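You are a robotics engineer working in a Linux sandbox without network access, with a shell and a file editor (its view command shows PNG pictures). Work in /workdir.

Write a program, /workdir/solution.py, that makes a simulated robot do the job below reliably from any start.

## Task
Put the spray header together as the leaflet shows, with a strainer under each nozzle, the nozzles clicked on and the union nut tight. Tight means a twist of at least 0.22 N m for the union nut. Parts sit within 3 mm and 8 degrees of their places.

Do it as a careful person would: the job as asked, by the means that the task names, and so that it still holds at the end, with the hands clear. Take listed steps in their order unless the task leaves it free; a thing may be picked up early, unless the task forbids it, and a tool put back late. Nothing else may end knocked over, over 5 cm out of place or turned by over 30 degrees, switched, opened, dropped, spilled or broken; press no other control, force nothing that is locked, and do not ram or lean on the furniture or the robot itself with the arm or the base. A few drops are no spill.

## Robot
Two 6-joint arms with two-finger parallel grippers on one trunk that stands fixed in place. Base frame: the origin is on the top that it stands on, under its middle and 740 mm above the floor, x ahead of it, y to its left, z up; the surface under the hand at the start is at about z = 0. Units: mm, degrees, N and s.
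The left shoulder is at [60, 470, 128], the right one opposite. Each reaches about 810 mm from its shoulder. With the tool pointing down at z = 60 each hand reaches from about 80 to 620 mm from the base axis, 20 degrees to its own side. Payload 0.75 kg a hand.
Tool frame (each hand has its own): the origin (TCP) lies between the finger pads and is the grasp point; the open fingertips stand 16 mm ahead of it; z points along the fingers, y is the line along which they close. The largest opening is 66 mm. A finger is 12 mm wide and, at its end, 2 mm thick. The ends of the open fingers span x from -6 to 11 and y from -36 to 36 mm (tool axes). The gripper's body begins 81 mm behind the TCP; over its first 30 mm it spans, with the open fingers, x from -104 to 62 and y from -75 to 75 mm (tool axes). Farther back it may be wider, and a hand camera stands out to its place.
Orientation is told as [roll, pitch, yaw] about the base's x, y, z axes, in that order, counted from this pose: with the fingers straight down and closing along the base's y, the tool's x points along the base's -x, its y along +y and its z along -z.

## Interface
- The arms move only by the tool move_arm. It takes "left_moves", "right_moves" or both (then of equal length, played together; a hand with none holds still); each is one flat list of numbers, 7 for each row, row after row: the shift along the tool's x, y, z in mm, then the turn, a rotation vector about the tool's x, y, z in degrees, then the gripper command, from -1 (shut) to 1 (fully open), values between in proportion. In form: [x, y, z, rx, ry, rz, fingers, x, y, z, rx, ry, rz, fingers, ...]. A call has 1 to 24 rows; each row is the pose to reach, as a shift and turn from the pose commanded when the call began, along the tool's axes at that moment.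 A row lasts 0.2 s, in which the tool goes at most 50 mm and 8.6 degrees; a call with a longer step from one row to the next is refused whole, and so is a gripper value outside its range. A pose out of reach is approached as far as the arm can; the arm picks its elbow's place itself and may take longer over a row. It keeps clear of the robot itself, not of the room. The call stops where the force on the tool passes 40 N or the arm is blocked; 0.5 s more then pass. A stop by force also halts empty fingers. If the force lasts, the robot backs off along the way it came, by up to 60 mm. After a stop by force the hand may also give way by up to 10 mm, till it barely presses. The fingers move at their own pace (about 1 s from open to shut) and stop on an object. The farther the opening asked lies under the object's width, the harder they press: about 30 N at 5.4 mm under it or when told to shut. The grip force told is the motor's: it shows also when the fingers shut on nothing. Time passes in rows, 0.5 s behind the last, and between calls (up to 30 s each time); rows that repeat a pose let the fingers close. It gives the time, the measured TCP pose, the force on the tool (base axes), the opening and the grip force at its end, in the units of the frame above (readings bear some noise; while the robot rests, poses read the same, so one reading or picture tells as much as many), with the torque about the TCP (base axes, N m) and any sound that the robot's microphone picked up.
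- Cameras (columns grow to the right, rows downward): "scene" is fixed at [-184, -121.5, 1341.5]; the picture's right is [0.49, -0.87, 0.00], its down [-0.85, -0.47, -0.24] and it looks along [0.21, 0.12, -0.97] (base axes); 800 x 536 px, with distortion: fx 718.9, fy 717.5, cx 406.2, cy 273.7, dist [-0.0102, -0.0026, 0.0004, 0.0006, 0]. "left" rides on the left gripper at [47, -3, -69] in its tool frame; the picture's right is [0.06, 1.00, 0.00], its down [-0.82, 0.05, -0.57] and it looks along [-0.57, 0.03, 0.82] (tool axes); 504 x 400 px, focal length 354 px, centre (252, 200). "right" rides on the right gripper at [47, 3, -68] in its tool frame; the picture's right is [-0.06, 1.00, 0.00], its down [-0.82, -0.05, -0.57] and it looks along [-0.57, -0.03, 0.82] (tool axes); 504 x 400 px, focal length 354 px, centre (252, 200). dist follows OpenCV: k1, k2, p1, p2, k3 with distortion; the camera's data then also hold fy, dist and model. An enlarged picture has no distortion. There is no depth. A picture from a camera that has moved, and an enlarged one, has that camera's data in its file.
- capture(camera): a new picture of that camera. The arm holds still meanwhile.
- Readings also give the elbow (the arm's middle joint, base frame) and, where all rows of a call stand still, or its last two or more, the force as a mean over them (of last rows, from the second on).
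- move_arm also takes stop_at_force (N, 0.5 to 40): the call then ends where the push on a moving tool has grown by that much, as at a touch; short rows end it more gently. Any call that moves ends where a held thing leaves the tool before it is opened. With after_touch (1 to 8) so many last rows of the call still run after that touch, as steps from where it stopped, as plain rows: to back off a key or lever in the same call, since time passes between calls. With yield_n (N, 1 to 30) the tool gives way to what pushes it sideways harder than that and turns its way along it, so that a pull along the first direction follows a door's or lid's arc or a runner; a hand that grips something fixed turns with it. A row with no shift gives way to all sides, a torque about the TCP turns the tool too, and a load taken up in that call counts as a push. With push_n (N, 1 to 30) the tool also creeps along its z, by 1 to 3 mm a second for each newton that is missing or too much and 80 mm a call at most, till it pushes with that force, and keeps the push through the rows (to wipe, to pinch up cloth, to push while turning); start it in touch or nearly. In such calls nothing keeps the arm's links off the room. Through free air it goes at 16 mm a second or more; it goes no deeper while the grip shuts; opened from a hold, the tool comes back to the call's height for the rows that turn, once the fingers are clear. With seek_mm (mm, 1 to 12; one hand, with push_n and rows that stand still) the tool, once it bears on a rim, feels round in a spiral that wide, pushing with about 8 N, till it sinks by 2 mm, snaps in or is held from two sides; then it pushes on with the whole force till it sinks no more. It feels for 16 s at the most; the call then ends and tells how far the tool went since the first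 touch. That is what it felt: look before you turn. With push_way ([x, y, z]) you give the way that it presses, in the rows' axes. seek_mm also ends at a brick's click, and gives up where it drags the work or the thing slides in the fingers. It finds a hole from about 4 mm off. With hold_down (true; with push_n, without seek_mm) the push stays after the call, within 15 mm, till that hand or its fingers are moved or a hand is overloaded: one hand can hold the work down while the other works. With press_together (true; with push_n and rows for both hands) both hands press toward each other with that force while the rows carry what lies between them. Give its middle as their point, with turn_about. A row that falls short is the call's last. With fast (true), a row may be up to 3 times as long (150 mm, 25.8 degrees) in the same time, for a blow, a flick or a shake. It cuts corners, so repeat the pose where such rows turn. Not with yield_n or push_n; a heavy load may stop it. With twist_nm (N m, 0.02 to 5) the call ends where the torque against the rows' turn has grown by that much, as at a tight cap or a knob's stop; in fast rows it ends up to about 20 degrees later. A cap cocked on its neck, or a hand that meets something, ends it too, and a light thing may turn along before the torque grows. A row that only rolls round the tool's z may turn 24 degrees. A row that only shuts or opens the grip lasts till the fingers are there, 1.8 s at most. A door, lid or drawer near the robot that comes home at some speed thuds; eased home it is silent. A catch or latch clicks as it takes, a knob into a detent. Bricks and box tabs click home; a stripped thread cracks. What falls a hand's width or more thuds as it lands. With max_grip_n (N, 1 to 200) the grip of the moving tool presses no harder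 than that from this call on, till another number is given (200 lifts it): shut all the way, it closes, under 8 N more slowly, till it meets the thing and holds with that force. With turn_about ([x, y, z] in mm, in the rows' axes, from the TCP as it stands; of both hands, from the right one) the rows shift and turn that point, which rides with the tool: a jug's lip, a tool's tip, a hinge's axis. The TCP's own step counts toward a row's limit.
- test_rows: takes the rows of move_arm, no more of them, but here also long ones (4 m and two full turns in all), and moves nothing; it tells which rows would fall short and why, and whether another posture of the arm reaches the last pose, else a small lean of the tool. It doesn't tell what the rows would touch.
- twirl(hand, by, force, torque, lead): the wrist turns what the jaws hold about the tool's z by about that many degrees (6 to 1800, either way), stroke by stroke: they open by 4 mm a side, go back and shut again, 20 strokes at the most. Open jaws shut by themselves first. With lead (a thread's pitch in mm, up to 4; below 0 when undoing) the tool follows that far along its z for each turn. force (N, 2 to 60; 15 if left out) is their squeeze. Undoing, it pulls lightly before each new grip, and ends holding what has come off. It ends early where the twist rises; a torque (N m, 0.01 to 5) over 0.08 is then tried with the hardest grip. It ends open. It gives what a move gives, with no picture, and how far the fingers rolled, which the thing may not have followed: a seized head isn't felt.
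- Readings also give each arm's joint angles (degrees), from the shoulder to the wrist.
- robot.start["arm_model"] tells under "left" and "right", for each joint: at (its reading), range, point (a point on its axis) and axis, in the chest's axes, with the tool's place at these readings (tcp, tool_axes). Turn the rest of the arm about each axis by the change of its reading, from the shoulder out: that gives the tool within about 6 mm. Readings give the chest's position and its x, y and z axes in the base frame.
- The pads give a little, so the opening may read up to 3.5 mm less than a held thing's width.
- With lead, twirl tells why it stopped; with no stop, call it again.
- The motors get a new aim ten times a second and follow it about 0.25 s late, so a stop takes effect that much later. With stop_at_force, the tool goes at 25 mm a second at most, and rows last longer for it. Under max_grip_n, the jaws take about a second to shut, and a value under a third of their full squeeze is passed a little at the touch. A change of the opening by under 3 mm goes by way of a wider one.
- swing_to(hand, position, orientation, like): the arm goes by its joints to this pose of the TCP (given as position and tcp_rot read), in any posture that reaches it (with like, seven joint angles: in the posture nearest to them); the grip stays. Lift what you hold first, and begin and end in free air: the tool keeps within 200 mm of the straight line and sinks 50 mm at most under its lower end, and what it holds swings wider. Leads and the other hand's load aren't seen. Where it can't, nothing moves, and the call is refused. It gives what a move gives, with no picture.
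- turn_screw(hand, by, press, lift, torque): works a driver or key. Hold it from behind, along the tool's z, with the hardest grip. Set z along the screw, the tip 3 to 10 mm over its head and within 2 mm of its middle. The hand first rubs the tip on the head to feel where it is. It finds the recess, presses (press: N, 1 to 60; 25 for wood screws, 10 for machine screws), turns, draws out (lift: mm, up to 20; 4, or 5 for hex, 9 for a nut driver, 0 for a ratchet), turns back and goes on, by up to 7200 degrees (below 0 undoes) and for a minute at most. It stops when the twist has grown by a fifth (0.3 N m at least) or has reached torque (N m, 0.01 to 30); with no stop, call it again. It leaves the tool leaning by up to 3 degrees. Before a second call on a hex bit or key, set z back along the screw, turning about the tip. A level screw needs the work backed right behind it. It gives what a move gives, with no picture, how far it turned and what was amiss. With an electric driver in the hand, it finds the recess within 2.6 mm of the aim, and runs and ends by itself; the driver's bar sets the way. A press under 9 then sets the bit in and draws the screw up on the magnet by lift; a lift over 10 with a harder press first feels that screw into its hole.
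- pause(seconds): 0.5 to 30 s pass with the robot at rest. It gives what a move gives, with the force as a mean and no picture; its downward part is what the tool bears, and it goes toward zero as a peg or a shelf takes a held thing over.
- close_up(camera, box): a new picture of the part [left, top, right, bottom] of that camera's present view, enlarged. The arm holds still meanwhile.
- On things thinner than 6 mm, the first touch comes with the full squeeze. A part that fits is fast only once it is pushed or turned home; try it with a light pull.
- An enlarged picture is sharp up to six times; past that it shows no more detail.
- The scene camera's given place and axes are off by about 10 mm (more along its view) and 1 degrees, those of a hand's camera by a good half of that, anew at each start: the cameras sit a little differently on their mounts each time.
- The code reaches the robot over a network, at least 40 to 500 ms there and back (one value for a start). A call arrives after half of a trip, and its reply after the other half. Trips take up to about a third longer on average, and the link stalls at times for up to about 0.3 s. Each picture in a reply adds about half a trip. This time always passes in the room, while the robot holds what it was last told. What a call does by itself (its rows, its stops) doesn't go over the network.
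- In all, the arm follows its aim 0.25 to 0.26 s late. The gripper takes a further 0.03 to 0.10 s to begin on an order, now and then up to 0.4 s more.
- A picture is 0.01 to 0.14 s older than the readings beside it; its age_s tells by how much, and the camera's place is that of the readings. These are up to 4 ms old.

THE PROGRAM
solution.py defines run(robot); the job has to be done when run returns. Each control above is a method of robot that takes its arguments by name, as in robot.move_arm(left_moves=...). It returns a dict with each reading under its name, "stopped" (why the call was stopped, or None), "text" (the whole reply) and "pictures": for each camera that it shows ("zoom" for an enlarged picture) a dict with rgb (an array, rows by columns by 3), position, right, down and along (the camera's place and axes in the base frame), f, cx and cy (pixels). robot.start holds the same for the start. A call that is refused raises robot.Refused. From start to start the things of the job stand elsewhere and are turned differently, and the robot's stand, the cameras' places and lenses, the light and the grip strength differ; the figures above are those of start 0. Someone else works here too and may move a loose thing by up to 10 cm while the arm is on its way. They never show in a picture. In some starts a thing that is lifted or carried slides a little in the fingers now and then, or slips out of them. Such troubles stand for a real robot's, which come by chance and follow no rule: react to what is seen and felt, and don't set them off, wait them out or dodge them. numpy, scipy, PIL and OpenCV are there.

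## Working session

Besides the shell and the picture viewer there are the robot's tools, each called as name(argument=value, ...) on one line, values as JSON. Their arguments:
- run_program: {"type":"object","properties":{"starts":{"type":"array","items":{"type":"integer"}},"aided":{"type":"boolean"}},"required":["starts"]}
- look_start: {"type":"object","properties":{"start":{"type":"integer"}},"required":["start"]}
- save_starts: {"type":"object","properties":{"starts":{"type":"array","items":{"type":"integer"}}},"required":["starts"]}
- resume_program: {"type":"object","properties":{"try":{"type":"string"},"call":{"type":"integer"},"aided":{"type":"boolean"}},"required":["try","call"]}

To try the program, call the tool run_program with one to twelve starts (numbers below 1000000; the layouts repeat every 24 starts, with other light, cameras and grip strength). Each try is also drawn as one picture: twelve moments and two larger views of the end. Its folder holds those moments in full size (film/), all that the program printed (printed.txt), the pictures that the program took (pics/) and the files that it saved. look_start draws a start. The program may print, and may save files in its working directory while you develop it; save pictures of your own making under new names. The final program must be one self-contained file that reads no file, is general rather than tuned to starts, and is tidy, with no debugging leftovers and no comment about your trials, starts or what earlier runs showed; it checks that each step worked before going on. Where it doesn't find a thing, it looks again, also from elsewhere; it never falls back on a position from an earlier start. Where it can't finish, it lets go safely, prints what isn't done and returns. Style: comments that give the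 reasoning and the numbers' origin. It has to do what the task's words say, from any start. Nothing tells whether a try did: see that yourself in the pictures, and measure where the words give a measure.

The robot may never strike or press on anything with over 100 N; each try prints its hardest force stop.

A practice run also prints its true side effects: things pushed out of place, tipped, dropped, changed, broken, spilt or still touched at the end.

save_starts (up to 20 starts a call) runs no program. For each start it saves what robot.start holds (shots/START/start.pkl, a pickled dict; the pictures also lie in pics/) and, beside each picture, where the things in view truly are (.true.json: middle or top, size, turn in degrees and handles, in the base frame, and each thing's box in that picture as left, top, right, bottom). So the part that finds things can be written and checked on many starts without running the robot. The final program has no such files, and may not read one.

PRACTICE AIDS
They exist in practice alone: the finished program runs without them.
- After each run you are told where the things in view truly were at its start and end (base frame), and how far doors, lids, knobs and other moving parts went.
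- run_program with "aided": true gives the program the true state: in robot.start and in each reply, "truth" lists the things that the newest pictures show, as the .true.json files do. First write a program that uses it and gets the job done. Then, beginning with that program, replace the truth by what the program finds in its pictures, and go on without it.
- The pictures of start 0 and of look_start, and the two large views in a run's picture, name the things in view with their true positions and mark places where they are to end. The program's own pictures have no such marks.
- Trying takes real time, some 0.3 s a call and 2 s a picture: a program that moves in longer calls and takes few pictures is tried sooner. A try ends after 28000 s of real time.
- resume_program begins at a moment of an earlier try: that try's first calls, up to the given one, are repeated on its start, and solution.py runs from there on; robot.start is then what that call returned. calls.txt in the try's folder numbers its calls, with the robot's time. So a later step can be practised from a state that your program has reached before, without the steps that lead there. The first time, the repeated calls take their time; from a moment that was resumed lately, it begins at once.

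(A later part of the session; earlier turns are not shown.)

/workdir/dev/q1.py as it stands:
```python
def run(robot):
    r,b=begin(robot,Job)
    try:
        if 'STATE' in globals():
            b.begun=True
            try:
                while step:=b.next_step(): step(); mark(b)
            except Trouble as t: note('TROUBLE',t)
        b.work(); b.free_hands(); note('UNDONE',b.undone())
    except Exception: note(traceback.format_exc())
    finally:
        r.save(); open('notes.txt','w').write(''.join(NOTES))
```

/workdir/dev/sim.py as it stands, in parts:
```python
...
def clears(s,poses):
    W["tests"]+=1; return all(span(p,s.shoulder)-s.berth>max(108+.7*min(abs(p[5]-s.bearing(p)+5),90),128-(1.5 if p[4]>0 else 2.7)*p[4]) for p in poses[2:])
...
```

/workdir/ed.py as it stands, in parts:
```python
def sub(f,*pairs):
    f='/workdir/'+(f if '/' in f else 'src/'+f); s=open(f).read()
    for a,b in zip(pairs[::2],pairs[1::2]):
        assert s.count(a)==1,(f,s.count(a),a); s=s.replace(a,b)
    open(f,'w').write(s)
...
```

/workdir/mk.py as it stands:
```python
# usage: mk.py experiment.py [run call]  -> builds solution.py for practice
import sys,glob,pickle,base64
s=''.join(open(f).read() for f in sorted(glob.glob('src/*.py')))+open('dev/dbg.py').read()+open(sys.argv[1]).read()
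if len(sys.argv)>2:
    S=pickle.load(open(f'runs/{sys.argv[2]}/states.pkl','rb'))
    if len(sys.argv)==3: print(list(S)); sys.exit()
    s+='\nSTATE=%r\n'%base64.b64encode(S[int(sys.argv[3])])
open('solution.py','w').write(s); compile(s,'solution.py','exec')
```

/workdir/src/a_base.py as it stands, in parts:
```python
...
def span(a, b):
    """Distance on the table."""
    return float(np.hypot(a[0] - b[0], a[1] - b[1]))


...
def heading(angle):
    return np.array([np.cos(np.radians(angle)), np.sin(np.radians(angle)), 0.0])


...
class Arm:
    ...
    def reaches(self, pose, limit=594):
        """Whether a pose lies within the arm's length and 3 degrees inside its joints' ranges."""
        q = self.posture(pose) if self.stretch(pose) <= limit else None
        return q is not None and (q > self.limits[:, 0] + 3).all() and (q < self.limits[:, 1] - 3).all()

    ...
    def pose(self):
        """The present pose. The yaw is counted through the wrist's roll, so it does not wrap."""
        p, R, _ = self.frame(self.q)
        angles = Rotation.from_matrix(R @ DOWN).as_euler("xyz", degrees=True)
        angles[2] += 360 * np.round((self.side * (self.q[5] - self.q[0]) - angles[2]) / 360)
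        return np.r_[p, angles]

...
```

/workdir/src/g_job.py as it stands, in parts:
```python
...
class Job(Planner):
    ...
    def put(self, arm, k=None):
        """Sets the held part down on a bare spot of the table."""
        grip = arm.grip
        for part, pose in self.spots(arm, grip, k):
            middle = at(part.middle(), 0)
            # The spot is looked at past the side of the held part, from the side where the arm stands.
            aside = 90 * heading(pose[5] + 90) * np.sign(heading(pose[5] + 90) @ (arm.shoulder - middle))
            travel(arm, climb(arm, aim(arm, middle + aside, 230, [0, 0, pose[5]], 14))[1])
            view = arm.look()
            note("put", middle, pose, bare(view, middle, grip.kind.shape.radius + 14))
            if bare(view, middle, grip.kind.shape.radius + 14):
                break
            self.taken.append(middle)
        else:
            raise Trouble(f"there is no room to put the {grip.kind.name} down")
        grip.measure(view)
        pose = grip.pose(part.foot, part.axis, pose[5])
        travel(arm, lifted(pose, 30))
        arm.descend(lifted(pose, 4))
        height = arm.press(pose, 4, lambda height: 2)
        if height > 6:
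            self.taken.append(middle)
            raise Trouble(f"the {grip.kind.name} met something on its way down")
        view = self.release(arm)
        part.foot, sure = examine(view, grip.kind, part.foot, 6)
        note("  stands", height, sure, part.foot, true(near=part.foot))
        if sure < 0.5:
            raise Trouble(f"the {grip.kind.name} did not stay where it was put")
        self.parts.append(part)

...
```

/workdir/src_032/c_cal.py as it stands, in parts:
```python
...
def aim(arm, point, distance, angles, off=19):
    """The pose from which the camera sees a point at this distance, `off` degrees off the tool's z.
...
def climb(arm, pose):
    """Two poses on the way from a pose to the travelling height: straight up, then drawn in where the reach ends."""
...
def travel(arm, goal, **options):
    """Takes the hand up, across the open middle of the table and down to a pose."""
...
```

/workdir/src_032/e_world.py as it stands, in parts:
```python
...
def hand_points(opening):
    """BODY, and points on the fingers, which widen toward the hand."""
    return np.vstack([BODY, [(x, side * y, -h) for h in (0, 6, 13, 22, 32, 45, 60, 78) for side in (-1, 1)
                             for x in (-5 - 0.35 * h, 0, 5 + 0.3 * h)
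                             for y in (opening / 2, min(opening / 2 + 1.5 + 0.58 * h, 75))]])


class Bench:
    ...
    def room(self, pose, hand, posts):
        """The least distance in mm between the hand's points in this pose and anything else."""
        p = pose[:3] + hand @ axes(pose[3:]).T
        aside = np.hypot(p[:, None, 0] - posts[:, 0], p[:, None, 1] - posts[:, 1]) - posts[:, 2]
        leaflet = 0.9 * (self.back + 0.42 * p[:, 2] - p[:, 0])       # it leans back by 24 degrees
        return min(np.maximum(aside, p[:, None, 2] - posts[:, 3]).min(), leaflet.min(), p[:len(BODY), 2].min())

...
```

```bash
cd /workdir; cat src/c_cal.py src/d_find.py
```

```text
# Getting about

ALOFT = 125     # at this height of the fingers, what they hold clears the fitted hose tail (91 mm)


def aim(arm, point, distance, angles, off=19):
    """The pose from which the camera sees a point at this distance, `off` degrees off the tool's z.

    At 19 degrees the point lies just above the fingers in the picture.
    """
    middle = arm.bearing(point)
    angles = np.r_[angles[:2], np.clip(angles[2], middle - 155, middle + 155)]      # the wrist rolls 175 either way
    ahead = np.array([47, 0, -69]) + distance * (turn([0, -off, 0]) @ UP) - TIP
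    pose = np.r_[point - axes(angles) @ ahead, angles]
    while arm.stretch(pose) > 575:
        pose[:3] += 5 * unit(flat(arm.shoulder - pose[:3]))
    return pose


def climb(arm, pose):
    """Two poses on the way from a pose to the travelling height: straight up, then drawn in where the reach ends."""
    pose = np.array(pose, float)
    while pose[2] < ALOFT and arm.stretch(pose) < 597:
        pose[2] += 2
    top = np.r_[pose[:2], max(pose[2], ALOFT), pose[3:]]
    while arm.stretch(top) > 599:
        top[:3] += 2 * unit(flat(arm.shoulder - top[:3]))
    return pose, top


def in_the_open(arm, pose, z):
    """The nearest pose where the hand can turn freely: clear of the trunk, the leaflet and its own shoulder."""
    x = max(np.clip(pose[0], 160, 300), arm.shoulder[0] + np.sqrt(max(230 ** 2 - (pose[1] - arm.shoulder[1]) ** 2, 0)))
    middle = arm.bearing((x, pose[1]))
    return climb(arm, [x, pose[1], z, 0, 0, np.clip(pose[5], middle - 165, middle + 165)])[1]


def travel(arm, goal, **options):
    """Takes the hand up, across the open middle of the table and down to a pose."""
    here = arm.pose()
    way = []
    if span(here, goal) > 30 or abs(here - goal)[3:].max() > 20:
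        z = max(here[2], goal[2])
        way = [*climb(arm, here), in_the_open(arm, here, z), in_the_open(arm, goal, z), *climb(arm, goal)[::-1]]
    arm.move(*way, goal, **options)
    if np.linalg.norm((arm.pose() - goal)[:3]) > 20:
        raise Trouble(f"the {arm.hand} hand did not get to {np.round(goal[:3])}")


def withdraw(arm):
    """Parks the arm high up on its own side."""
    rest = np.array([290, 400 * arm.side, 220, 0, 0, 0], float)
    if np.linalg.norm((arm.pose() - rest)[:3]) > 20:
        travel(arm, rest)


def overlook(arms, arm, pose):
    """A view from a pose high over the table, between wide open fingers and with the other arm out of the way."""
    withdraw(arms[arm is arms[0]])
    travel(arm, pose, opening=66)
    return arm.look()


def find_header(arms, tops=(EMPTY_PORT,)):
    """The header's rough place, and the view that shows it."""
    for x, y, yaw in ((210, 40, 0), (210, -80, 0), (230, 130, -30), (230, -130, 30), (290, 40, 0), (170, -40, 60),
                      (170, 40, -60), (290, -60, 0), (220, 200, -70), (220, -200, 70)):
        arm = arms[y < 0]
        view = overlook(arms, arm, aim(arm, np.array([x, y, 0]), 355, [0, 8, yaw]))
        spotted = spot_header(view, tops=tops)
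        if spotted:
            return spotted[0], view
    raise Trouble("the header was not found")


# Calibration

def measure_mouths(view, header, half):
    """The pixels of the mouths that show well, within `half` mm of where they are expected."""
    near = {k: mouth for k, mouth in enumerate(mouths(header))
            if view.shows(mouth) and span(mouth, view.eye) < 1.1 * (view.eye[2] - mouth[2])}
    shapes, shift, seen = [PORT] * 8 + [INLET], np.zeros(3), {}
    if near and half > 5:       # far off: first one shift for them all
        outlines = [view.visible(shapes[k].outline(mouth, UP, view.eye)) for k, mouth in near.items()]
        shifts = grid(half, 1.0)
        shift, half = shifts[view.match([np.vstack(part)[::2] for part in zip(*outlines)], shifts).argmax()], 5
    for k, mouth in near.items():
        place, match, share = view.locate(shapes[k], mouth + shift, half)
        if match > 0.45 and share > 0.9:
            seen[k] = view.pixels(place)
    return seen


# Views of the header for the left arm: distance, roll, pitch, yaw, shift along y. The right arm's are
# their mirror images. Each wrist joint swings widely, so that its error can be told from the others.
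ROUND = [(310, 0, 8, 0, 0), (300, -12, 12, 30, 0), (240, 10, -5, 70, 0), (160, 0, 0, 100, 30), (170, -8, 8, 20, 60),
         (240, 14, -5, -10, 0), (160, 0, 0, -30, -30), (290, 0, 14, -70, 20), (160, 8, 0, -100, 80),
         (240, -12, -8, -140, 30), (170, 0, 0, -170, 60)]


def gauge(arms, header):
    """One round of each arm over the header; its place, or None where the views do not agree."""
    sightings, fingers = [], {}
    for arm, other in (arms, arms[::-1]):
        withdraw(other)
        views = []
        for distance, roll, pitch, yaw, shift in ROUND:
            point = np.array([header[0], header[1] + shift * arm.side, 36])
            arm.move(aim(arm, point, distance, [roll * arm.side, pitch, yaw * arm.side]))
            view = arm.look()
            views.append(view)
            spotted = spot_header(view, header)
            sightings.append((view, spotted[1] if spotted else measure_mouths(view, header, 24)))
            if sightings[-1][1]:
                header, _ = fit_arms(arms, header, sightings, fingers)
            elif len(views) > 2 and not any(seen for _, seen in sightings[-3:]):
                return None
        fingers[arm] = views[0], spot_fingers(views)
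    for half in (10, 3, 1.5):
        header, _ = fit_arms(arms, header, sightings, fingers)
        sightings = [(view, measure_mouths(view, header, half)) for view, _ in sightings]
    header, misses = fit_arms(arms, header, sightings, fingers)
    note("gauge", header, np.percentile(abs(misses), [50, 90, 99]), [len(s) for v, s in sightings])
    blank = sum(not seen for _, seen in sightings)
    return header if blank <= 3 and np.percentile(abs(misses), 90) < 1 else None


def calibrate(arms):
    """Finds how far the arms and their cameras truly stand from their readings, with the header as gauge.

    If the views disagree, the header has been moved meanwhile, and it all starts anew.
    """
    for _ in range(4):
        for arm in arms:
            arm.errors = np.zeros(24)
        header = gauge(arms, find_header(arms)[0])
        if header is not None:
            return header
    raise Trouble("the cameras could not be calibrated on the header")


# The parts

class Kind:
    """A sort of part. Its profile was measured in enlarged pictures.

    probe: a ring (radius, height) on its top that shows its colour. rims: radii of the circles seen there.
    grip: the fingertips' height over its foot. sunk: how much of it a hole may hide.
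    meets, seat: its foot's height over the table where it first meets its place, and where it is home.
    """

    def __init__(self, name, colour, shape, probe, rims, grip, meets, seat, sunk=0):
        self.name, self.colour, self.shape, self.probe, self.rims = name, colour, shape, probe, rims
        self.grip, self.meets, self.seat = grip, meets, seat
        self.upper = shape.above(sunk) if sunk else shape
        self.width = 2 * np.interp(grip + 1, *shape.outer.T[::-1])


NOZZLE = Shape([(14, 0), (14, 25.4), (12.4, 28.8), (6, 30.6), (5, 33)], [(2.75, 33)],
               [(14, 0), (14, 25.4), (12.4, 28.8), (5, 33), (2.75, 33)], soft=25.4)
RESTRICTOR = Kind("flow restrictor", "green", Shape([(8, 0), (8, 28)], [(3, 28)]), (5.5, 28), (8, 3), 19, 40, 24, 16)
WASHER = Kind("washer", "dark", Shape([(15, 0), (15, 8)], [(9, 0), (9, 8)]), (12, 8), (15, 9), 2, 52, 40)
TAIL = Kind("hose tail", "brass", Shape([(15, 0), (15, 3), (11.4, 3), (11.4, 37), (9.7, 43)], [(7, 43)]),
            (8.4, 43), (9.7, 7), 22, 52, 48)
NUT = Kind("union nut", "grey", Shape([(21, 0), (21, 17), (20.4, 20)], [(12.2, 15.5), (12.2, 20)], soft=17),
           (16, 20), (20.5, 12), 6, 91, 43)
NUT_ON_TAIL = Shape([(21, 0), (21, 17), (20.4, 20), (11.4, 20), (11.4, 42)], rims=[(21, 0), (21, 17), (20.4, 20), (11.8, 20)], soft=17)
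STRAINER = Kind("strainer", "white", Shape([(5, 0), (6, 1), (6, 6), (6, 18), (6, 23), (5, 24)]), (3, 24), (5.7,), 15, 36, 24, 12)
BLUE = Kind("blue nozzle", "blue", NOZZLE, (9, 28), (13.5,), 12, 48, 24)
RED = Kind("red nozzle", "red", NOZZLE, (9, 28), (13.5,), 12, 48, 24)

# The leaflet: the order of its steps, and what goes on each mouth (blue inside, red outside, then the inlet).
KINDS = [RESTRICTOR, WASHER, TAIL, NUT, STRAINER, BLUE, RED]
STACKS = [[STRAINER, BLUE if abs(a) < 90 else RED] for a, _, _ in MOUTHS[:8]] + [KINDS[:4]]


class Part:
    """A loose part: where its foot is and which way its axis points."""

    def __init__(self, kind, foot, axis=UP):
        self.kind, self.foot, self.axis = kind, foot, axis

    def middle(self):
        return self.foot + self.axis * self.kind.shape.height / 2

    def bounds(self):
        """Points round it, with some margin."""
        size = np.hypot(self.kind.shape.radius, self.kind.shape.height / 2) + 3
        return self.middle() + size * np.vstack([np.eye(3), -np.eye(3)])


def tint(view, colour):
    """Mask of the pixels of a colour. The limits lie about halfway between the parts' colours and grey."""
    if not view.tints:
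        g = np.log(view.rgb.astype(np.float32) + 10)
        red, blue, light = g[..., 0] - g[..., 1], g[..., 2] - g[..., 1], g.mean(2)
        light = light - np.percentile(light[view.free > 0][::20], 60)
        plain = (abs(red) < 0.2) & (abs(blue) < 0.25)
        view.tints = {"red": (red > 0.5) & (blue > -0.4), "blue": (blue > 0.3) & (red < -0.2),
                      "green": (red < -0.3) & (blue < -0.2), "brass": (red > 0.08) & (red < 0.45) & (blue < -0.28),
                      "plain": plain, "white": plain & (light > -0.15), "grey": plain & (light < -0.1),
                      "dark": plain & (light < -0.45)}
    return view.tints[colour] * view.free


def share_of(view, colour, points):
    """The share of the visible points that show a colour."""
    points = points[view.shows(points)]
    return float(sample(tint(view, colour), view.pixels(points)).mean()) if len(points) else 0.0


def ring(r, z=0.0, count=24):
    return np.array([r * heading(a) + z * UP for a in np.arange(count) * 360 / count])


def examine(view, kind, foot, half, shape=None):
    """The best place for an upright part near foot, and how sure it is that one stands there (0 to 1)."""
    foot, match, share = view.locate(shape or kind.upper, foot, half)
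    return foot, (share > 0.45) * match * min(1.0, share_of(view, kind.colour, foot + ring(*kind.probe)) / 0.75)


def standing(view, kind):
    """What looks like upright parts of a kind in a view. Strainers in their tray stand 4 mm up."""
    z = 4.0 * (kind is STRAINER)
    places, _ = candidates(view, z + kind.probe[1], kind.rims, tint(view, kind.colour), kind.probe[0])
    found = []
    for p in places:
        raised = z and share_of(view, "plain", at(p, 0) + ring(14, 13)) < 0.5
        found.append(examine(view, kind, view.ground(view.pixels(at(p, z + kind.probe[1])), z * raised + kind.probe[1]) - kind.probe[1] * UP, 3))
    return [Part(kind, foot) for foot, sure in found if sure > 0.5]


def bare(view, spot, radius):
    """Whether a view shows nothing but the plain table round a spot."""
    points = grid(radius, 1.5)
    points = spot + points[np.linalg.norm(points, axis=1) < radius]
    seen = points[view.shows(points)]
    return (len(seen) > 0.6 * len(points) and share_of(view, "plain", seen) > 0.97
            and (sample(view.edges, view.pixels(seen))[:, 2] > 0.04 ** 2).mean() < 0.015)


class Grip:
    """How a part sits between the fingers.

    slant: the tool's pitch while the part is upright. foot: the part's foot from TIP, in tool axes.
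    """

    def __init__(self, kind, slant):
        self.kind, self.slant = kind, slant
        if abs(slant) < 30:
            self.foot = -kind.grip * self.axis()
        else:       # from the side: round its middle, with the fingertips just past its axis
            self.foot = -0.55 * kind.shape.height * self.axis() - 3 * UP

    def axis(self):
        return turn([0, -self.slant, 0]) @ -UP

    def pose(self, foot, axis, yaw):
        """The hand's pose that gives the part this foot and axis."""
        pitch = (self.slant + np.degrees(np.arctan2(axis @ heading(yaw), axis[2])) + 180) % 360 - 180
        return np.r_[foot - axes([0, pitch, yaw]) @ self.foot, 0, pitch, yaw]

    def measure(self, view):
        """Finds the part in an enlarged picture, since it may have slid or swung between the pads."""
        def place(x):
            swing = turn([0, -x[3], 0])
            return view.tip + view.tool @ (swing @ self.foot + x[:3]), view.tool @ swing @ self.axis()

        shape, slides, tries = self.kind.shape, np.arange(-8, 8.1, 0.3), []
        for depth in (-3, 0, 3, 6, 9):
            for swing in range(-20, 21, 4):
                outline = shape.outline(*place(np.array([0, 0, depth, swing])), view.eye)
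                match = view.match(outline, slides[:, None] * view.tool[:, 0]) - 0.005 * (abs(slides) + abs(depth) + abs(swing))
                tries.append((match.max(), np.array([slides[match.argmax()], 0, depth, swing])))
        starts = [x for _, x in sorted(tries, key=lambda one: -one[0])[:4]] + [np.zeros(4)]
        view = view.zoom(np.vstack([shape.outline(*place(x), view.eye)[0] for x in starts]))
        fits = [view.refine(shape, place, x, np.array([3, 0.5, 3, 4])) for x in starts]
        matches = [view.match(shape.outline(*place(x), view.eye), np.zeros((1, 3)))[0] - 0.003 * abs(x).sum() for x in fits]
        x = fits[np.argmax(matches)]
        note("  held", self.foot, self.slant, max(matches), np.array(matches), x)
        if max(matches) > 0.3:
            self.foot, self.slant = (place(x)[0] - view.tip) @ view.tool, self.slant + x[3]
```

```bash
cd /workdir; cat src/e_world.py src/f_plan.py; cat dev/dbg.py; cat dev/sim.py; cat ed.py
```

```text
# The table

# Points on the camera and on the gripper's body, from TIP in tool axes.
BODY = np.array([(x, y, -78) for x in (30, 50) for y in (-20, 0, 20)]
                + [(x, y, -h) for h in (97, 127) for x in np.linspace(-107, 59, 9) for y in np.linspace(-75, 75, 8)])

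# Where parts may be, and what the hands aim at to look there (x, y, yaw; mirrored for the right hand).
TABLE = np.array([(x, y, 15) for x in range(-20, 411, 25) for y in range(-525, 526, 25)], float)
OUTLOOKS = [(x, y, yaw) for x in (80, 150, 220, 290) for y in range(0, 421, 70) for yaw in (0, -90)]


def hand_points(opening):
    """BODY, and points on the fingers, which widen toward the hand."""
    return np.vstack([BODY, [(x, side * y, -h) for h in (0, 6, 13, 22, 32, 45, 60, 78) for side in (-1, 1)
                             for x in (-5 - 0.35 * h, 0, 5 + 0.3 * h)
                             for y in (opening / 2, min(opening / 2 + 1.5 + 0.58 * h, 75))]])


class Bench:
    """What is known of the table: the header and what is on it, the loose parts, and the room among them."""

    def __init__(self, arms, header):
        self.arms, self.header, self.parts = arms, header, []
        self.level = [0] * 9        # how many parts of its stack each mouth has
        self.fast = set()           # the mouths whose nozzle has clicked or whose nut is tight
        self.taken = []             # spots that turned out not to be bare
        self.back = 360.0           # the leaflet's foot is at least this far ahead

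    def missing(self, kind):
        return [k for k, stack in enumerate(STACKS) if kind in stack[self.level[k]:]]

    def posts(self, but=None):
        """Everything on the table as upright cylinders (x, y, radius, top), but for what stands at one place."""
        bars = [(a, b, 0) for a in np.linspace(-130, 130, 21) for b in (-42, 42)]
        things = [(p, 18, 24) for p in bars @ turn([0, 0, self.header[2]]).T + at(self.header, 0)]
        things.append((self.header, 33, 28))
        for k, mouth in enumerate(mouths(self.header)):
            things.append((mouth, 16 if k == 8 else 10, mouth[2]))
            things += [(mouth, kind.width / 2, kind.seat + kind.shape.height) for kind in STACKS[k][:self.level[k]]]
        for part in self.parts:
            shape = part.kind.shape
            if part.foot is not but:
                things += [(p, shape.radius, p[2] + shape.radius * span(part.axis, UP))
                           for p in np.linspace(part.foot, part.foot + shape.height * part.axis, 3)]
        things += [((0, 0), 50, 70), ((0, 0), 18, 2000)]        # the trunk
        things += [(arm.shoulder, *size) for arm in self.arms for size in ((105, 25), (55, 170))]
        return np.array([(p[0], p[1], r, top) for p, r, top in things if but is None or span(p, but) > 3])

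    def room(self, pose, hand, posts):
        """The least distance in mm between the hand's points in this pose and anything else."""
        p = pose[:3] + hand @ axes(pose[3:]).T
        aside = np.hypot(p[:, None, 0] - posts[:, 0], p[:, None, 1] - posts[:, 1]) - posts[:, 2]
        leaflet = 0.9 * (self.back + 0.42 * p[:, 2] - p[:, 0])       # it leans back by 24 degrees
        return min(np.maximum(aside, p[:, None, 2] - posts[:, 3]).min(), leaflet.min(), p[:len(BODY), 2].min())

    def on_header(self, p):
        a, b, _ = abs(flat(p - at(self.header, 0)) @ turn([0, 0, self.header[2]]))
        return (a < 140 and abs(b - 42) < 15) or (a < 25 and b < 42)

    def sweep(self, places, weights, count):
        """Views from high above, each from where the most is seen of the places that have been seen the least."""
        posts, hand, options = self.posts(), hand_points(66), []
        for arm in self.arms:
            for x, y, yaw in OUTLOOKS:
                pose = aim(arm, np.array([x, y * arm.side, 0]), 330, [0, 10, yaw * arm.side])
                if self.room(pose, hand, posts) > 30 and arm.reaches(pose):
                    R = axes(pose[3:])
                    rays = places - pose[:3] - R @ (arm.mount[0] - TIP)
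                    u, v, w = (rays @ R @ arm.mount[1]).T
                    # In the picture with a margin, above or between the open fingers, and within 40 degrees of plumb.
                    shown = (abs(u) < 0.62 * w) & (abs(v) < 0.48 * w) & ((abs(u) < 0.24 * w) | (v < -0.27 * w))
                    options.append((arm, pose, shown & (np.hypot(*rays.T[:2]) < -0.85 * rays[:, 2])))
        pose = min((arm.pose() for arm in self.arms), key=lambda pose: abs(pose[1]))
        for _ in range(count):
            gains = [weights[shown].sum() * np.exp(-span(pose, other) / 700) for _, other, shown in options]
            arm, pose, shown = options.pop(np.argmax(gains))
            yield overlook(self.arms, arm, pose)
            weights[shown] *= 0.05

    # Looking at the header

    def sight(self, view, k, half, level=None):
        """Where a view shows the top of mouth k's stack, and how surely it is what it should be."""
        mouth, level = mouths(self.header)[k], self.level[k] if level is None else level
        if level == 0:
            foot, match, share = view.locate(INLET if k == 8 else PORT, mouth, half)
            return foot, match * (share > 0.55)
        kind = STACKS[k][level - 1]
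        heights = {NUT: (43, 40, 37), BLUE: (30, 24), RED: (30, 24)}.get(kind, (kind.seat,))       # loose to fast
        shape = NUT_ON_TAIL if kind is NUT else None
        return max((examine(view, kind, at(mouth, z), half, shape) for z in heights), key=lambda hit: hit[1])

    def align(self, view):
        """Fits the header's place to the ports that a view shows; says how well they showed."""
        hits = [self.sight(view, k, 6) for k in range(8)]
        good = [k for k, (_, sure) in enumerate(hits) if sure > 0.45]
        if len(good) < 4:
            return 0.0
        seen, drawn = np.array([hits[k][0][:2] for k in good]) @ [1, 1j], MOUTHS[good, :2] @ [1, 1j]
        angle = np.angle(np.vdot(drawn - drawn.mean(), seen - seen.mean()))
        middle = (seen - drawn * np.exp(1j * angle)).mean()
        self.header = np.array([middle.real, middle.imag, np.degrees(angle)])
        return sum(sure for _, sure in hits)

    def inspect(self):
        """Finds the header anew, and sees what is on each mouth."""
        tops = {(STACKS[k][n - 1].seat + STACKS[k][n - 1].probe[1], STACKS[k][n - 1].rims) if n else EMPTY_PORT
                for k, n in enumerate(self.level[:8])}
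        old = self.header[2]
        found, view = find_header(self.arms, tops)
        fits = []
        for yaw in (found[2], found[2] + 180):      # its two ends differ only by what is on them
            self.header = np.r_[found[:2], yaw]
            fits.append((self.align(view) + 0.2 * np.cos(np.radians(yaw - old)), self.header))
        self.header = max(fits, key=lambda fit: fit[0])[1]
        tops = mouths(self.header) + np.outer([12] * 8 + [25], UP)
        unseen = np.ones(9)
        for view in self.sweep(tops, unseen, 8):
            for k in np.nonzero(unseen)[0]:
                bounds = tops[k] + np.vstack([ring(22, z) for z in (-25, 25)] if k == 8 else [ring(16, z) for z in (-15, 15)])
                if view.shows(bounds).all() and span(tops[k], view.eye) < view.eye[2] - tops[k, 2] and self.review(view.zoom(bounds), k):
                    unseen[k] = 0
            if not unseen.any():
                break

    def review(self, view, k):
        """Corrects the count of the parts on mouth k by a view of it; says whether that view was clear."""
        now = self.level[k]
        sure = {n: self.sight(view, k, 5, n)[1] for n in range(len(STACKS[k]) + 1) if abs(n - now) < 2}
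        note("inspect", k, now, {n: round(float(s), 2) for n, s in sure.items()})
        if sure.get(now + 1, 0) > 0.55:
            self.level[k] += 1
        elif sure[now] < 0.35 and sure.get(now - 1, 0) > 0.6:
            self.level[k] -= 1
            self.fast.discard(k)
        return sure[self.level[k]] > 0.5

    # Looking for the loose parts

    def wanted(self):
        """The kinds of which not all are accounted for; the larger first, as a smaller may seem to lie in them."""
        kinds = sorted(KINDS, key=lambda kind: -kind.shape.radius)
        return [kind for kind in kinds if sum(part.kind is kind for part in self.parts) < len(self.missing(kind))]

    def new(self, part):
        """Whether a part stands clear of the leaflet, the header and the parts that are known."""
        p = part.middle()
        return (p[0] < 425 and not self.on_header(p)
                and all(span(p, other.middle()) > part.kind.shape.radius + other.kind.shape.radius - 4 for other in self.parts))

    def survey(self):
        """Looks over the table till all loose parts are found. Each is confirmed in an enlarged picture."""
        self.parts = []
        middle = (TABLE[:, 0] > 10) & (TABLE[:, 0] < 390) & (abs(TABLE[:, 1]) < 400)
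        for view in self.sweep(TABLE, np.where(middle, 1.0, 0.1), 28):
            for kind in self.wanted():
                for part in standing(view, kind):
                    if kind in self.wanted() and self.new(part):
                        part.foot, sure = examine(view.zoom(part.bounds()), kind, part.foot, 3)
                        note("found", kind.name, part.foot, sure, [t[:2] for t in true(near=part.foot) if span(t[1], part.foot) < 20])
                        if sure > 0.62:
                            self.parts.append(part)
            if not self.wanted():
                break
        self.back = max([self.back] + [part.foot[0] + part.kind.shape.radius + 15 for part in self.parts])


# Choosing arm, grip and pose

def backed(pose, grip):
    """The pose from which the empty hand looks at a part that it grips at `pose`: 38 mm short of its top."""
    distance = grip.kind.shape.height - grip.kind.grip + 38
    return np.r_[pose[:3] - distance * axes(pose[3:])[:, 2], pose[3:]]


def waiting(pose, grip, attempt=0):
    """The pose from which the hand looks at a mouth: the held part is 35 mm over it, and aside so as not to hide it.

    A small part is looked over. Tail and nut fill too much of the picture, and are looked past, to the left
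    or right; so are the others if the first attempt has failed.
    """
    kind = grip.kind
    large = kind in (TAIL, NUT)
    side = (-1) ** attempt * (40 if large else 28 if attempt else 0)
    ahead = kind.shape.radius + 0.75 * grip.slant - (15 if large else 7 if attempt else -1)
    aside = ahead * heading(pose[5]) + side * heading(pose[5] + 90)
    return lifted(pose, kind.meets - kind.seat + 35) + np.r_[aside, 0, 0, 0]


def opening_for(kind):
    return min(kind.width + 15, 66)


class Planner(Bench):

    def stance(self, arm, grip, foot, axis=UP, looking=backed):
        """The best pose for holding a part here, and its merit; None if there is none.

        Room counts up to 14 mm. Near full stretch the arm steps coarsely, which counts against a pose.
        """
        middle, distance = arm.bearing(foot), span(foot, arm.shoulder)
        # Close to its base the hand fits only with its fingers closing across the line to the shoulder.
        yaws = middle + (np.arange(-165, 166, 15) if distance > 185 else np.arange(-15, 16, 5))
        if abs(axis[2]) < 0.7:      # the fingers must close across a lying part
            yaws = np.degrees(np.arctan2(axis[1], axis[0])) + np.arange(-360, 361, 180)
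        posts, hand, options = self.posts(foot), hand_points(opening_for(grip.kind)), []
        for yaw in yaws[abs(yaws - middle) < 167]:
            pose = grip.pose(foot, axis, yaw)
            look = looking(pose, grip)
            stretch = max(arm.stretch(look), arm.stretch(lifted(pose, look[2] - pose[2])))
            if abs(pose[4]) < 62 and stretch < 594:
                room = min(self.room(pose, hand, posts), self.room(look, hand, posts))
                # The forearm must pass the trunk, which stands at the origin.
                forearm = np.linspace(arm.shoulder, pose[:3] - 216 * axes(pose[3:])[:, 2], 20)
                if room > 3 and np.hypot(*forearm.T[:2]).min() > 75:
                    options.append((min(room, 14) - abs(yaw - middle) / 60 - max(stretch - 565, 0) / 6, pose, look))
        for merit, pose, look in sorted(options, key=lambda option: -option[0]):
            way = [climb(arm, look)[1], look, *(lifted(pose, height) for height in (50, 35, 20, 10, 0))]
            if (arm.reaches(pose) and arm.reaches(look) and arm.reaches(way[0], 600)
                    and (distance > 235 or arm.clears(way))):
                return pose, merit
        return None

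    def stance_at(self, arm, grip, k, attempt=0):
        """The same for a part at home on mouth k."""
        home = at(mouths(self.header)[k], grip.kind.seat)
        return self.stance(arm, grip, home, looking=lambda pose, grip: waiting(pose, grip, attempt))

    def takes(self, part):
        """The ways of taking a part (merit, arm, grip, pose), the best first.

        A slight slant lengthens the reach. The hand pitches 38 degrees one way and 52 the other before it
        meets the table, which together is the quarter turn that stands a lying part up.
        """
        slants = (0, -12, 12, -22, 22) if part.axis[2] > 0.7 else (38, -52, 90, -90) if part.axis[2] > -0.7 else (128, -142)
        takes = []
        for arm in self.arms:
            for grip in (Grip(part.kind, slant) for slant in slants):
                stance = self.stance(arm, grip, part.foot, part.axis)
                if stance:
                    takes.append((stance[1] - abs(grip.slant) / 6, arm, grip, stance[0]))
        return sorted(takes, key=lambda take: -take[0])

    def direct(self, part, k):
        """The best way of taking a part with which it can go straight onto mouth k; None if there is none."""
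        ways = [(take, self.stance_at(*take[1:3], k)) for take in self.takes(part) if abs(take[2].slant) < 30]
        return max(((take[0] + stance[1], *take[1:]) for take, stance in ways if stance), key=lambda take: take[0], default=None)

    def spots(self, arm, grip, k=None):
        """Free spots (as a part there, and the hand's pose) from which the held part can go on toward mouth k.

        It is stood up if the grip allows that, else laid so that the next grip will.
        """
        kind, posts = grip.kind, self.posts()
        upright = abs(grip.slant) < 65
        places = grid(300, 20) + [220, 0, 0]
        free = (np.linalg.norm(places[:, None, :2] - posts[:, :2], axis=2) - posts[:, 2]).min(1)
        free = np.minimum(free, self.back - places[:, 0]) - (kind.shape.radius if upright else kind.shape.height / 2)
        goal = arm.pose() if k is None else mouths(self.header)[k] if upright else np.array([200, 220 * arm.side])
        for i in np.argsort(np.linalg.norm(places[:, :2] - goal[:2], axis=1) - 4 * np.minimum(free, 40)):
            p = places[i]
            reach = [span(p, each.shoulder) for each in (arm, *self.arms)]
            if free[i] < 18 or p[0] < 60 or reach[0] > 650 or min(reach) <= 235 or any(span(p, q) < 30 for q in self.taken):
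                continue
            for part in [Part(kind, p)] if upright else [laid(kind, p, angle) for angle in range(0, 360, 45)]:
                stance = self.stance(arm, grip, part.foot, part.axis)
                if stance and (k is None or (self.direct(part, k) if upright else any(abs(t[2].slant) < 65 for t in self.takes(part)))):
                    yield part, stance[0]

    def route(self, part, k):
        """The next way of taking a part toward mouth k, and whether it gets there in one go."""
        take = self.direct(part, k)
        if take:
            return take[1:], True
        for take in self.takes(part):
            if next(self.spots(*take[1:3], k), None):
                return take[1:], False
        raise Trouble(f"no way was found to bring the {part.kind.name} from {np.round(part.foot[:2])}")


def laid(kind, middle, angle):
    """A part that lies on its side. The hose tail rests on its flange and its last barb, so it slopes."""
    axis = unit(heading(angle) - 0.105 * (kind is TAIL) * UP)
    return Part(kind, at(middle, kind.shape.radius) - flat(axis) * kind.shape.height / 2, axis)

import time,pickle,base64,zlib,traceback
np.set_printoptions(precision=2,suppress=True,linewidth=200)
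SPY=[]
NOTES=[]
def note(*a):
    s=' '.join(map(str,['[%d %.0f]'%(SPY[0].n,SPY[0].t) if SPY else '',*[round(float(x),2) if isinstance(x,(float,np.floating)) else x for x in a]]))
    NOTES.append(s+'\n'); open('notes.txt','a').write(s+'\n')
    if 'UNDONE' in s or 'Traceback' in s: print(s)
def mark(b): SPY[0].mark(b)
def true(name=None,near=None):
    T=[t for t in SPY[0].truth or [] if name is None or name in t['name']]
    if near is not None: T=sorted(T,key=lambda t:span(t['centre'],near))[:1]
    return [(t['name'],t['centre'],t['tilt'],t['foot_top_z'],t['yaw']) for t in T]
class Spy:
    def __init__(s,robot,state=None):
        s.r=robot; s.start=state['start'] if state else robot.start; [p.setdefault('rgb',np.zeros((2,2,3),np.uint8)) for p in s.start['pictures'].values()]; s.Refused=robot.Refused; s.log=[('start',{},s.slim(s.start))]; s.n=state['n'] if state else 0; s.truth=robot.start.get('truth'); s.t=0; SPY.append(s); s.arms=[]; s.bench=None; s.states={}
    def slim(s,o):
        d={a:b for a,b in o.items() if a not in('pictures',)}
        d['pictures']={c:{a:(b if a!='rgb' else cv2.imencode('.png',b)[1]) for a,b in p.items()} for c,p in o.get('pictures',{}).items()}
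        if d['pictures']: d['cal']={a.hand:(a.errors.copy(),a.width) for a in getattr(s,'arms',[])}
        d['n']=s.__dict__.get('n',0)
        return d
    def __getattr__(s,name):
        if name=='arms': return []
        def f(**k):
            t0=time.time(); o=getattr(s.r,name)(**k); s.n+=1; t1=time.time(); d=s.slim(o); d['wall']=(t0,t1,time.process_time(),list(o.get('pictures',{})))
            if name=='move_arm': d['pictures']={}
            s.log.append((name,k,d)); s.truth=o.get('truth',s.truth); s.t=o.get('time',s.t)
            return o
        return f
    def mark(s,b):
        st={k:v for k,v in s.start.items() if k not in('pictures','truth')}; st['pictures']={c:{a:x for a,x in p.items() if a!='rgb'} for c,p in s.start['pictures'].items()}
        s.states[s.n]=zlib.compress(pickle.dumps(dict(n=s.n,start=st,arms=[(a.errors,a.pull,a.opening,a.q) for a in s.arms],header=b.header,back=b.back,extra={k:v for k,v in b.__dict__.items() if k in('level','fast','taken','relayed','begun')},parts=[(KINDS.index(p.kind),{k:v for k,v in p.__dict__.items() if k!='kind'}) for p in b.parts])))
    def save(s):
        b=pickle.dumps(s.log)
        for i in range(0,len(b),30000000): open('log.pkl.%02d'%(i//30000000),'wb').write(b[i:i+30000000])
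        pickle.dump(s.states,open('states.pkl','wb'))
def begin(robot,cls=None):
    cls=cls or Bench
    state=pickle.loads(zlib.decompress(base64.b64decode(STATE))) if 'STATE' in globals() else None
    r=Spy(robot,state)
    if state:
        for p in r.start['pictures'].values(): p['rgb']=np.zeros((2,2,3),np.uint8)
    arms=r.arms=[Arm(r,h) for h in('left','right')]
    if state:
        o=robot.pause(seconds=0.5); r.n+=1
        for a,x in zip(arms,state['arms']): a.errors,a.pull,a.opening,a.q=x; a.take(o)
        b=cls(arms,state['header']); b.back=state['back']; b.__dict__.update(state.get('extra',{}))
        for k,d in state['parts']: p=Part(KINDS[k],None); p.__dict__.update(d); b.parts.append(p)
    else:
        for a in arms: withdraw(a)
        b=cls(arms,calibrate(arms))
    return r,b
# kinematic dry run of the planner on the saved layouts
exec(open('/workdir/dev/off.py').read())
import json,time
def note(*a): pass
def true(*a,**k): return ''
class FV:
    pass
W={}
def drive(self,track,opening=None,**o):
    if opening is not None: self.opening=opening
    b=W['b']
    for q in track[::2]+track[-1:]:
        self.q=q; p=self.pose()
        if p[2]>70 or len(track)>6:
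            r=b.room(p,hand_points(min(self.opening or 25,66)),b.posts(W.get('but')))
            if r<W['room'][0]: W['room']=(round(r,1),self.hand,p.round())
    W['rows']+=len(track); W['calls']+=1+len(track)//22
    self.width=W['w'] if self.opening==0 else self.opening
Arm.drive=drive; Arm.look=lambda s,box=None: FV()
def press(s,home,*a): s.move(home); s.snapped=s.grip is None or s.grip.kind.shape is NOZZLE; return 0
def clears(s,poses):
    W["tests"]+=1; return all(span(p,s.shoulder)-s.berth>max(108+.7*min(abs(p[5]-s.bearing(p)+5),90),128-(1.5 if p[4]>0 else 2.7)*p[4]) for p in poses[2:])
Arm.clears=clears
def survey(s):
    b=[p for p in s.parts if p.kind is STRAINER]; W["log"].append("DRAW")
    for p in b: p.foot=p.foot+20*heading(s.arms[0].bearing(b[0].foot))
Bench.survey=survey
Arm.press=press; Grip.measure=lambda *a: None
def examine(v,k,foot,half): return foot,1
def bare(*a): return True
Bench.sight=lambda s,v,k,half,level=None:(mouths(s.header)[k],1)
Job.tighten=lambda s: s.fast.add(8)
op=Job.pick
def pick(s,arm,grip,pose,part):
    W['w']=part.kind.width-1; W['log'].append(part.kind.name[0]+arm.hand[0].upper()+(str(grip.slant) if grip.slant else '')); W['but']=part.foot; op(s,arm,grip,pose,part)
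Job.pick=pick
pu=Job.put
def put(s,arm,k=None): pu(s,arm,k); W['log'].append('>(%d,%d)'%tuple(s.parts[-1].foot[:2]))
Job.put=put
N={'flow restrictor':RESTRICTOR,'sealing washer':WASHER,'hose tail':TAIL,'union nut':NUT,'jet strainer':STRAINER,'blue nozzle':BLUE,'red nozzle':RED}
def layout(n):
    r=R_(); r.start=pickle.load(open(f'/workdir/shots/{n}/start.pkl','rb')); arms=[Arm(r,h) for h in('left','right')]
    T={(t['name'],tuple(t['centre'])):t for f in glob.glob(f'/workdir/shots/{n}/pics/*.true.json') for t in json.load(open(f))['things']}.values()
    h=[t for t in T if t['name']=='spray header'][0]
    b=Job(arms,np.array([*h['centre'][:2],h['yaw']])); b.relayed=False
    b.parts=[Part(N[t['name']],at(t['centre'],t['foot_top_z'][0])) for t in T if t['name'] in N]
    b.back=max([360]+[p.foot[0]+p.kind.shape.radius+15 for p in b.parts]); return b
if __name__=='__main__':
  for n in map(int,sys.argv[1:]):
    try: b=layout(n)
    except IndexError: print(n,'no header'); continue
    W.update(b=b,room=(99,),rows=0,calls=0,tests=0,log=[],w=0); t0=time.time(); c=len(b.parts)
    try:
        for a in b.arms: withdraw(a)
        while True:
            step=b.next_step()
            if not step:
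                if b.level[8]<4: b.level[8]+=1; continue
                ks=[k for k in range(8) if b.level[k]==0]
                if ks: b.level[ks[0]]=1; continue
                break
            step()
    except Trouble as e: W['log'].append('!!'+str(e))
    print(n,c,' '.join(W['log']),W['room'],W['rows'],W['calls'],W['tests'],round(time.time()-t0),flush=True)
def sub(f,*pairs):
    f='/workdir/'+(f if '/' in f else 'src/'+f); s=open(f).read()
    for a,b in zip(pairs[::2],pairs[1::2]):
        assert s.count(a)==1,(f,s.count(a),a); s=s.replace(a,b)
    open(f,'w').write(s)
def between(f,a,b,new):
    f='/workdir/'+(f if '/' in f else 'src/'+f); s=open(f).read(); i=s.index(a); j=s.index(b,i) if b else len(s)
    open(f,'w').write(s[:i]+new+s[j:])
```

```bash
cd /workdir; export OMP_NUM_THREADS=1 OPENBLAS_NUM_THREADS=1; cat > tmp/e.py <<'E'
import sys; sys.path.insert(0,'/workdir')
from ed import *
sub('g_job.py','''            # The spot is looked at past the side of the held part, from the side where the arm stands.
            aside = 90 * heading(pose[5] + 90) * np.sign(heading(pose[5] + 90) @ (arm.shoulder - middle))
            travel(arm, climb(arm, aim(arm, middle + aside, 230, [0, 0, pose[5]], 14))[1])
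''','''            look = self.peek(arm, middle, pose[5])
            if look is None:
                continue
            travel(arm, look)
''')
sub('f_plan.py','''    def takes(self, part):''','''    def peek(self, arm, spot, yaw):
        """A pose from which a spot is seen past the side of the held part; None if neither side has room."""
        looks = [climb(arm, aim(arm, spot + side * heading(yaw + 90), 230, [0, 0, yaw], 14))[1] for side in (90, -90)]
        posts, hand = self.posts(), hand_points(66)
        return min((look for look in looks if self.room(look, hand, posts) > 20 and span(look, arm.shoulder) > 200
                    and arm.reaches(look, 600)), key=arm.stretch, default=None)

    def takes(self, part):''')
sub('f_plan.py','''                    and (distance > 235 or arm.clears(way))):''','''                    and min(self.room(step, hand, posts) for step in (way[0], climb(arm, look)[0])) > 3
                    and (distance > 235 or arm.clears(way))):''')
E
python3 tmp/e.py; (python3 dev/sim.py 0 1 2 3 4 5 6 7 8 9 10 11 > tmp/s1.txt 2>&1 &) ; timeout 550 python3 dev/sim.py 12 13 14 15 16 17 18 19 20 21 22 23 > tmp/s2.txt 2>&1; sleep 20; cat tmp/s1.txt tmp/s2.txt
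```

```text
0 15 fL wL12 hL sL sL sL sL sL sL sL sL-12 bR22 bR-22 rL-22 rL-22 (np.float64(15.8), 'right', array([255.,  87.,  91.,   0., -22.,  71.])) 1279 271 96 26
1 15 fL12 wL hL sL sL sL sL sL sL sL sL bL-12 bR-22 rL22 rL-22 (np.float64(15.8), 'right', array([126., 131.,  91.,  -0., -22.,  99.])) 1212 268 53 23
2 15 fL wL hL sL12 sL12 sL sL sL sL sL sL bL-12 bR-22 rL rL12 (np.float64(14.0), 'left', array([ 69., -85.,  41.,   0.,  12.,   1.])) 1252 269 132 20
3 15 fL wL22 hL sL sL sL sL sL sL sL-12 sL-22 bR-12 bR-12 rL12 rR-22 (np.float64(16.7), 'left', array([ 199.,   21.,   71.,   -0.,   22., -133.])) 1286 273 10 30
4 15 fR12 wR22 hR sL sL sL sL-12 sL >(280,-40) sR sR-22 sR-22 sR-12 bR bR rR rR (np.float64(16.7), 'right', array([ 193., -113.,   71.,   -0.,   22.,   70.])) 1349 291 36 33
5 15 fL12 wL hL sL12 sL sL sL sL sL sL sL bL bR >(120,100) bL rL-12 rL-22 (np.float64(18.0), 'left', array([237., 103.,  70.,   0.,  -0., -64.])) 1316 288 92 32
6 15 fL wL-22 hL sL sL sL sL sL sL sL sL bR >(120,100) bL bR >(120,100) bL rL-12 rL-22 (np.float64(16.7), 'left', array([230., 111.,  71.,   0., -22., -65.])) 1487 312 70 31
7 15 fL12 wL hL sL sL sL sL sL sL sL sL-12 bL-12 bR-22 rL-12 rL-12 (np.float64(15.3), 'right', array([213., 141.,  71.,  -0., -22.,  91.])) 1215 266 43 28
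8 15 fL wL12 hL sL sL sL sL sL sL sL sL12 bR >(300,40) bL bR22 bR rR >(300,40) rL (np.float64(14.1), 'right', array([246., 121.,  95.,   0.,  22., 237.])) 1447 312 15 42
9 15 fL wL12 hR sL sL sL sL sL sL sL-12 sL-12 bR-12 bR rR-22 rR-22 (np.float64(-1.2), 'right', array([ 98., 101.,  91.,  -0., -22.,  86.])) 1284 269 112 17
10 15 fR12 wR12 hR sL sL sL sL sR-22 sR-22 sL12 >(320,-80) sR sR22 bR bR rR rR (np.float64(18.0), 'right', array([222., -89.,  70.,   0.,   0.,  67.])) 1491 300 15 18
12 15 fL wL hL12 sL sL sL sL sL sL sL sL bR-22 bR-22 rL12 rL-22 (np.float64(14.4), 'left', array([ 68., -88.,  98.,   0.,  12.,   1.])) 1201 267 111 24
13 15 fL wL hL sL sL sL sL sL sL sL sL bL22 bR12 rL-12 rL-12 (np.float64(18.0), 'left', array([171.,  89.,  70.,   0.,   0., -74.])) 1246 269 96 23
14 15 fL wL22 hL sL sL sL sL sL sL sL-12 sL-12 bR22 bR-22 rL rL-12 (np.float64(16.7), 'left', array([217.,  68.,  71.,  -0.,  22., -99.])) 1290 271 118 18
15 15 fL12 wL22 hL sL sL sL sL sL sL sL-12 sL-12 bR-22 bR-12 rL-22 rR-22 (np.float64(15.8), 'right', array([194., 124.,  91.,  -0., -22.,  46.])) 1308 276 49 25
16 15 fL12 wL hL sL sL sL sL sL sL sL-12 sL-12 bR-22 bR-22 rL rL (np.float64(15.8), 'right', array([261.,  92.,  91.,  -0., -22.,  86.])) 1254 272 127 27
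17 15 fL12 wL12 hL sL sL sL sL sL sL sL-12 sL-12 bR-12 bR-12 rR-22 rR-22 (np.float64(18.0), 'left', array([173.,  28.,  70.,   0.,   0., -76.])) 1198 267 20 27
18 15 fL12 wL hL12 sL sL sL sL sL sL sL sL bL-12 bR >(120,100) bL rL rL (np.float64(13.3), 'left', array([ 94., -13., 125.,   0.,  -0., -26.])) 1303 289 64 28
19 15 fL wL hL sL12 sL sL sL sL sL sL sL bR-22 bR22 rL-12 rL-22 (np.float64(13.9), 'right', array([  24., -176.,  127.,   -0.,   22.,   97.])) 1233 266 80 20
20 15 fL wL12 hL sL12 sL sL sL sL sL sL sL-12 bR-12 bR-22 rL-22 rL-22 (np.float64(14.8), 'right', array([217., 114.,  71.,  -0., -22.,  90.])) 1221 267 126 29
21 15 fL wL12 hL sL sL sL sL sL sL sL sL bL-22 bR >(340,20) bL rL-12 rL-22 (np.float64(15.1), 'left', array([108., -98.,  70.,   0., -12., -85.])) 1246 284 48 29
22 15 fL12 wL hL sL12 sL sL sL sL sL sL sL bL-12 bR-22 rL-12 rL-22 (np.float64(15.4), 'right', array([205., 149.,  70.,  -0., -22.,  92.])) 1216 265 112 25
23 15 fL12 wL hL sL sL sL sL sL sL sL sL-22 bR >(320,40) bL bR22 rL-12 rL-12 (np.float64(14.2), 'right', array([156., 137.,  95.,  -0.,  22., -83.])) 1404 291 15 17
```

```bash
cd /workdir; python3 mk.py dev/q1.py; rm -rf src_037; cp -r src src_037; python3 -c "
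print([24*k+l for k,l in zip([51,333,1020,77,4001,910,15000,262,7001,123,30000,555],[2,5,6,7,11,12,13,14,15,16,17,18])])"; df -h /workdir | tail -1; du -sh runs
```

```text
[1226, 7997, 24486, 1855, 96035, 21852, 360013, 6302, 168039, 2968, 720017, 13338]
/dev/vda        252G  2.4G   79G   3% /
843M	runs
```

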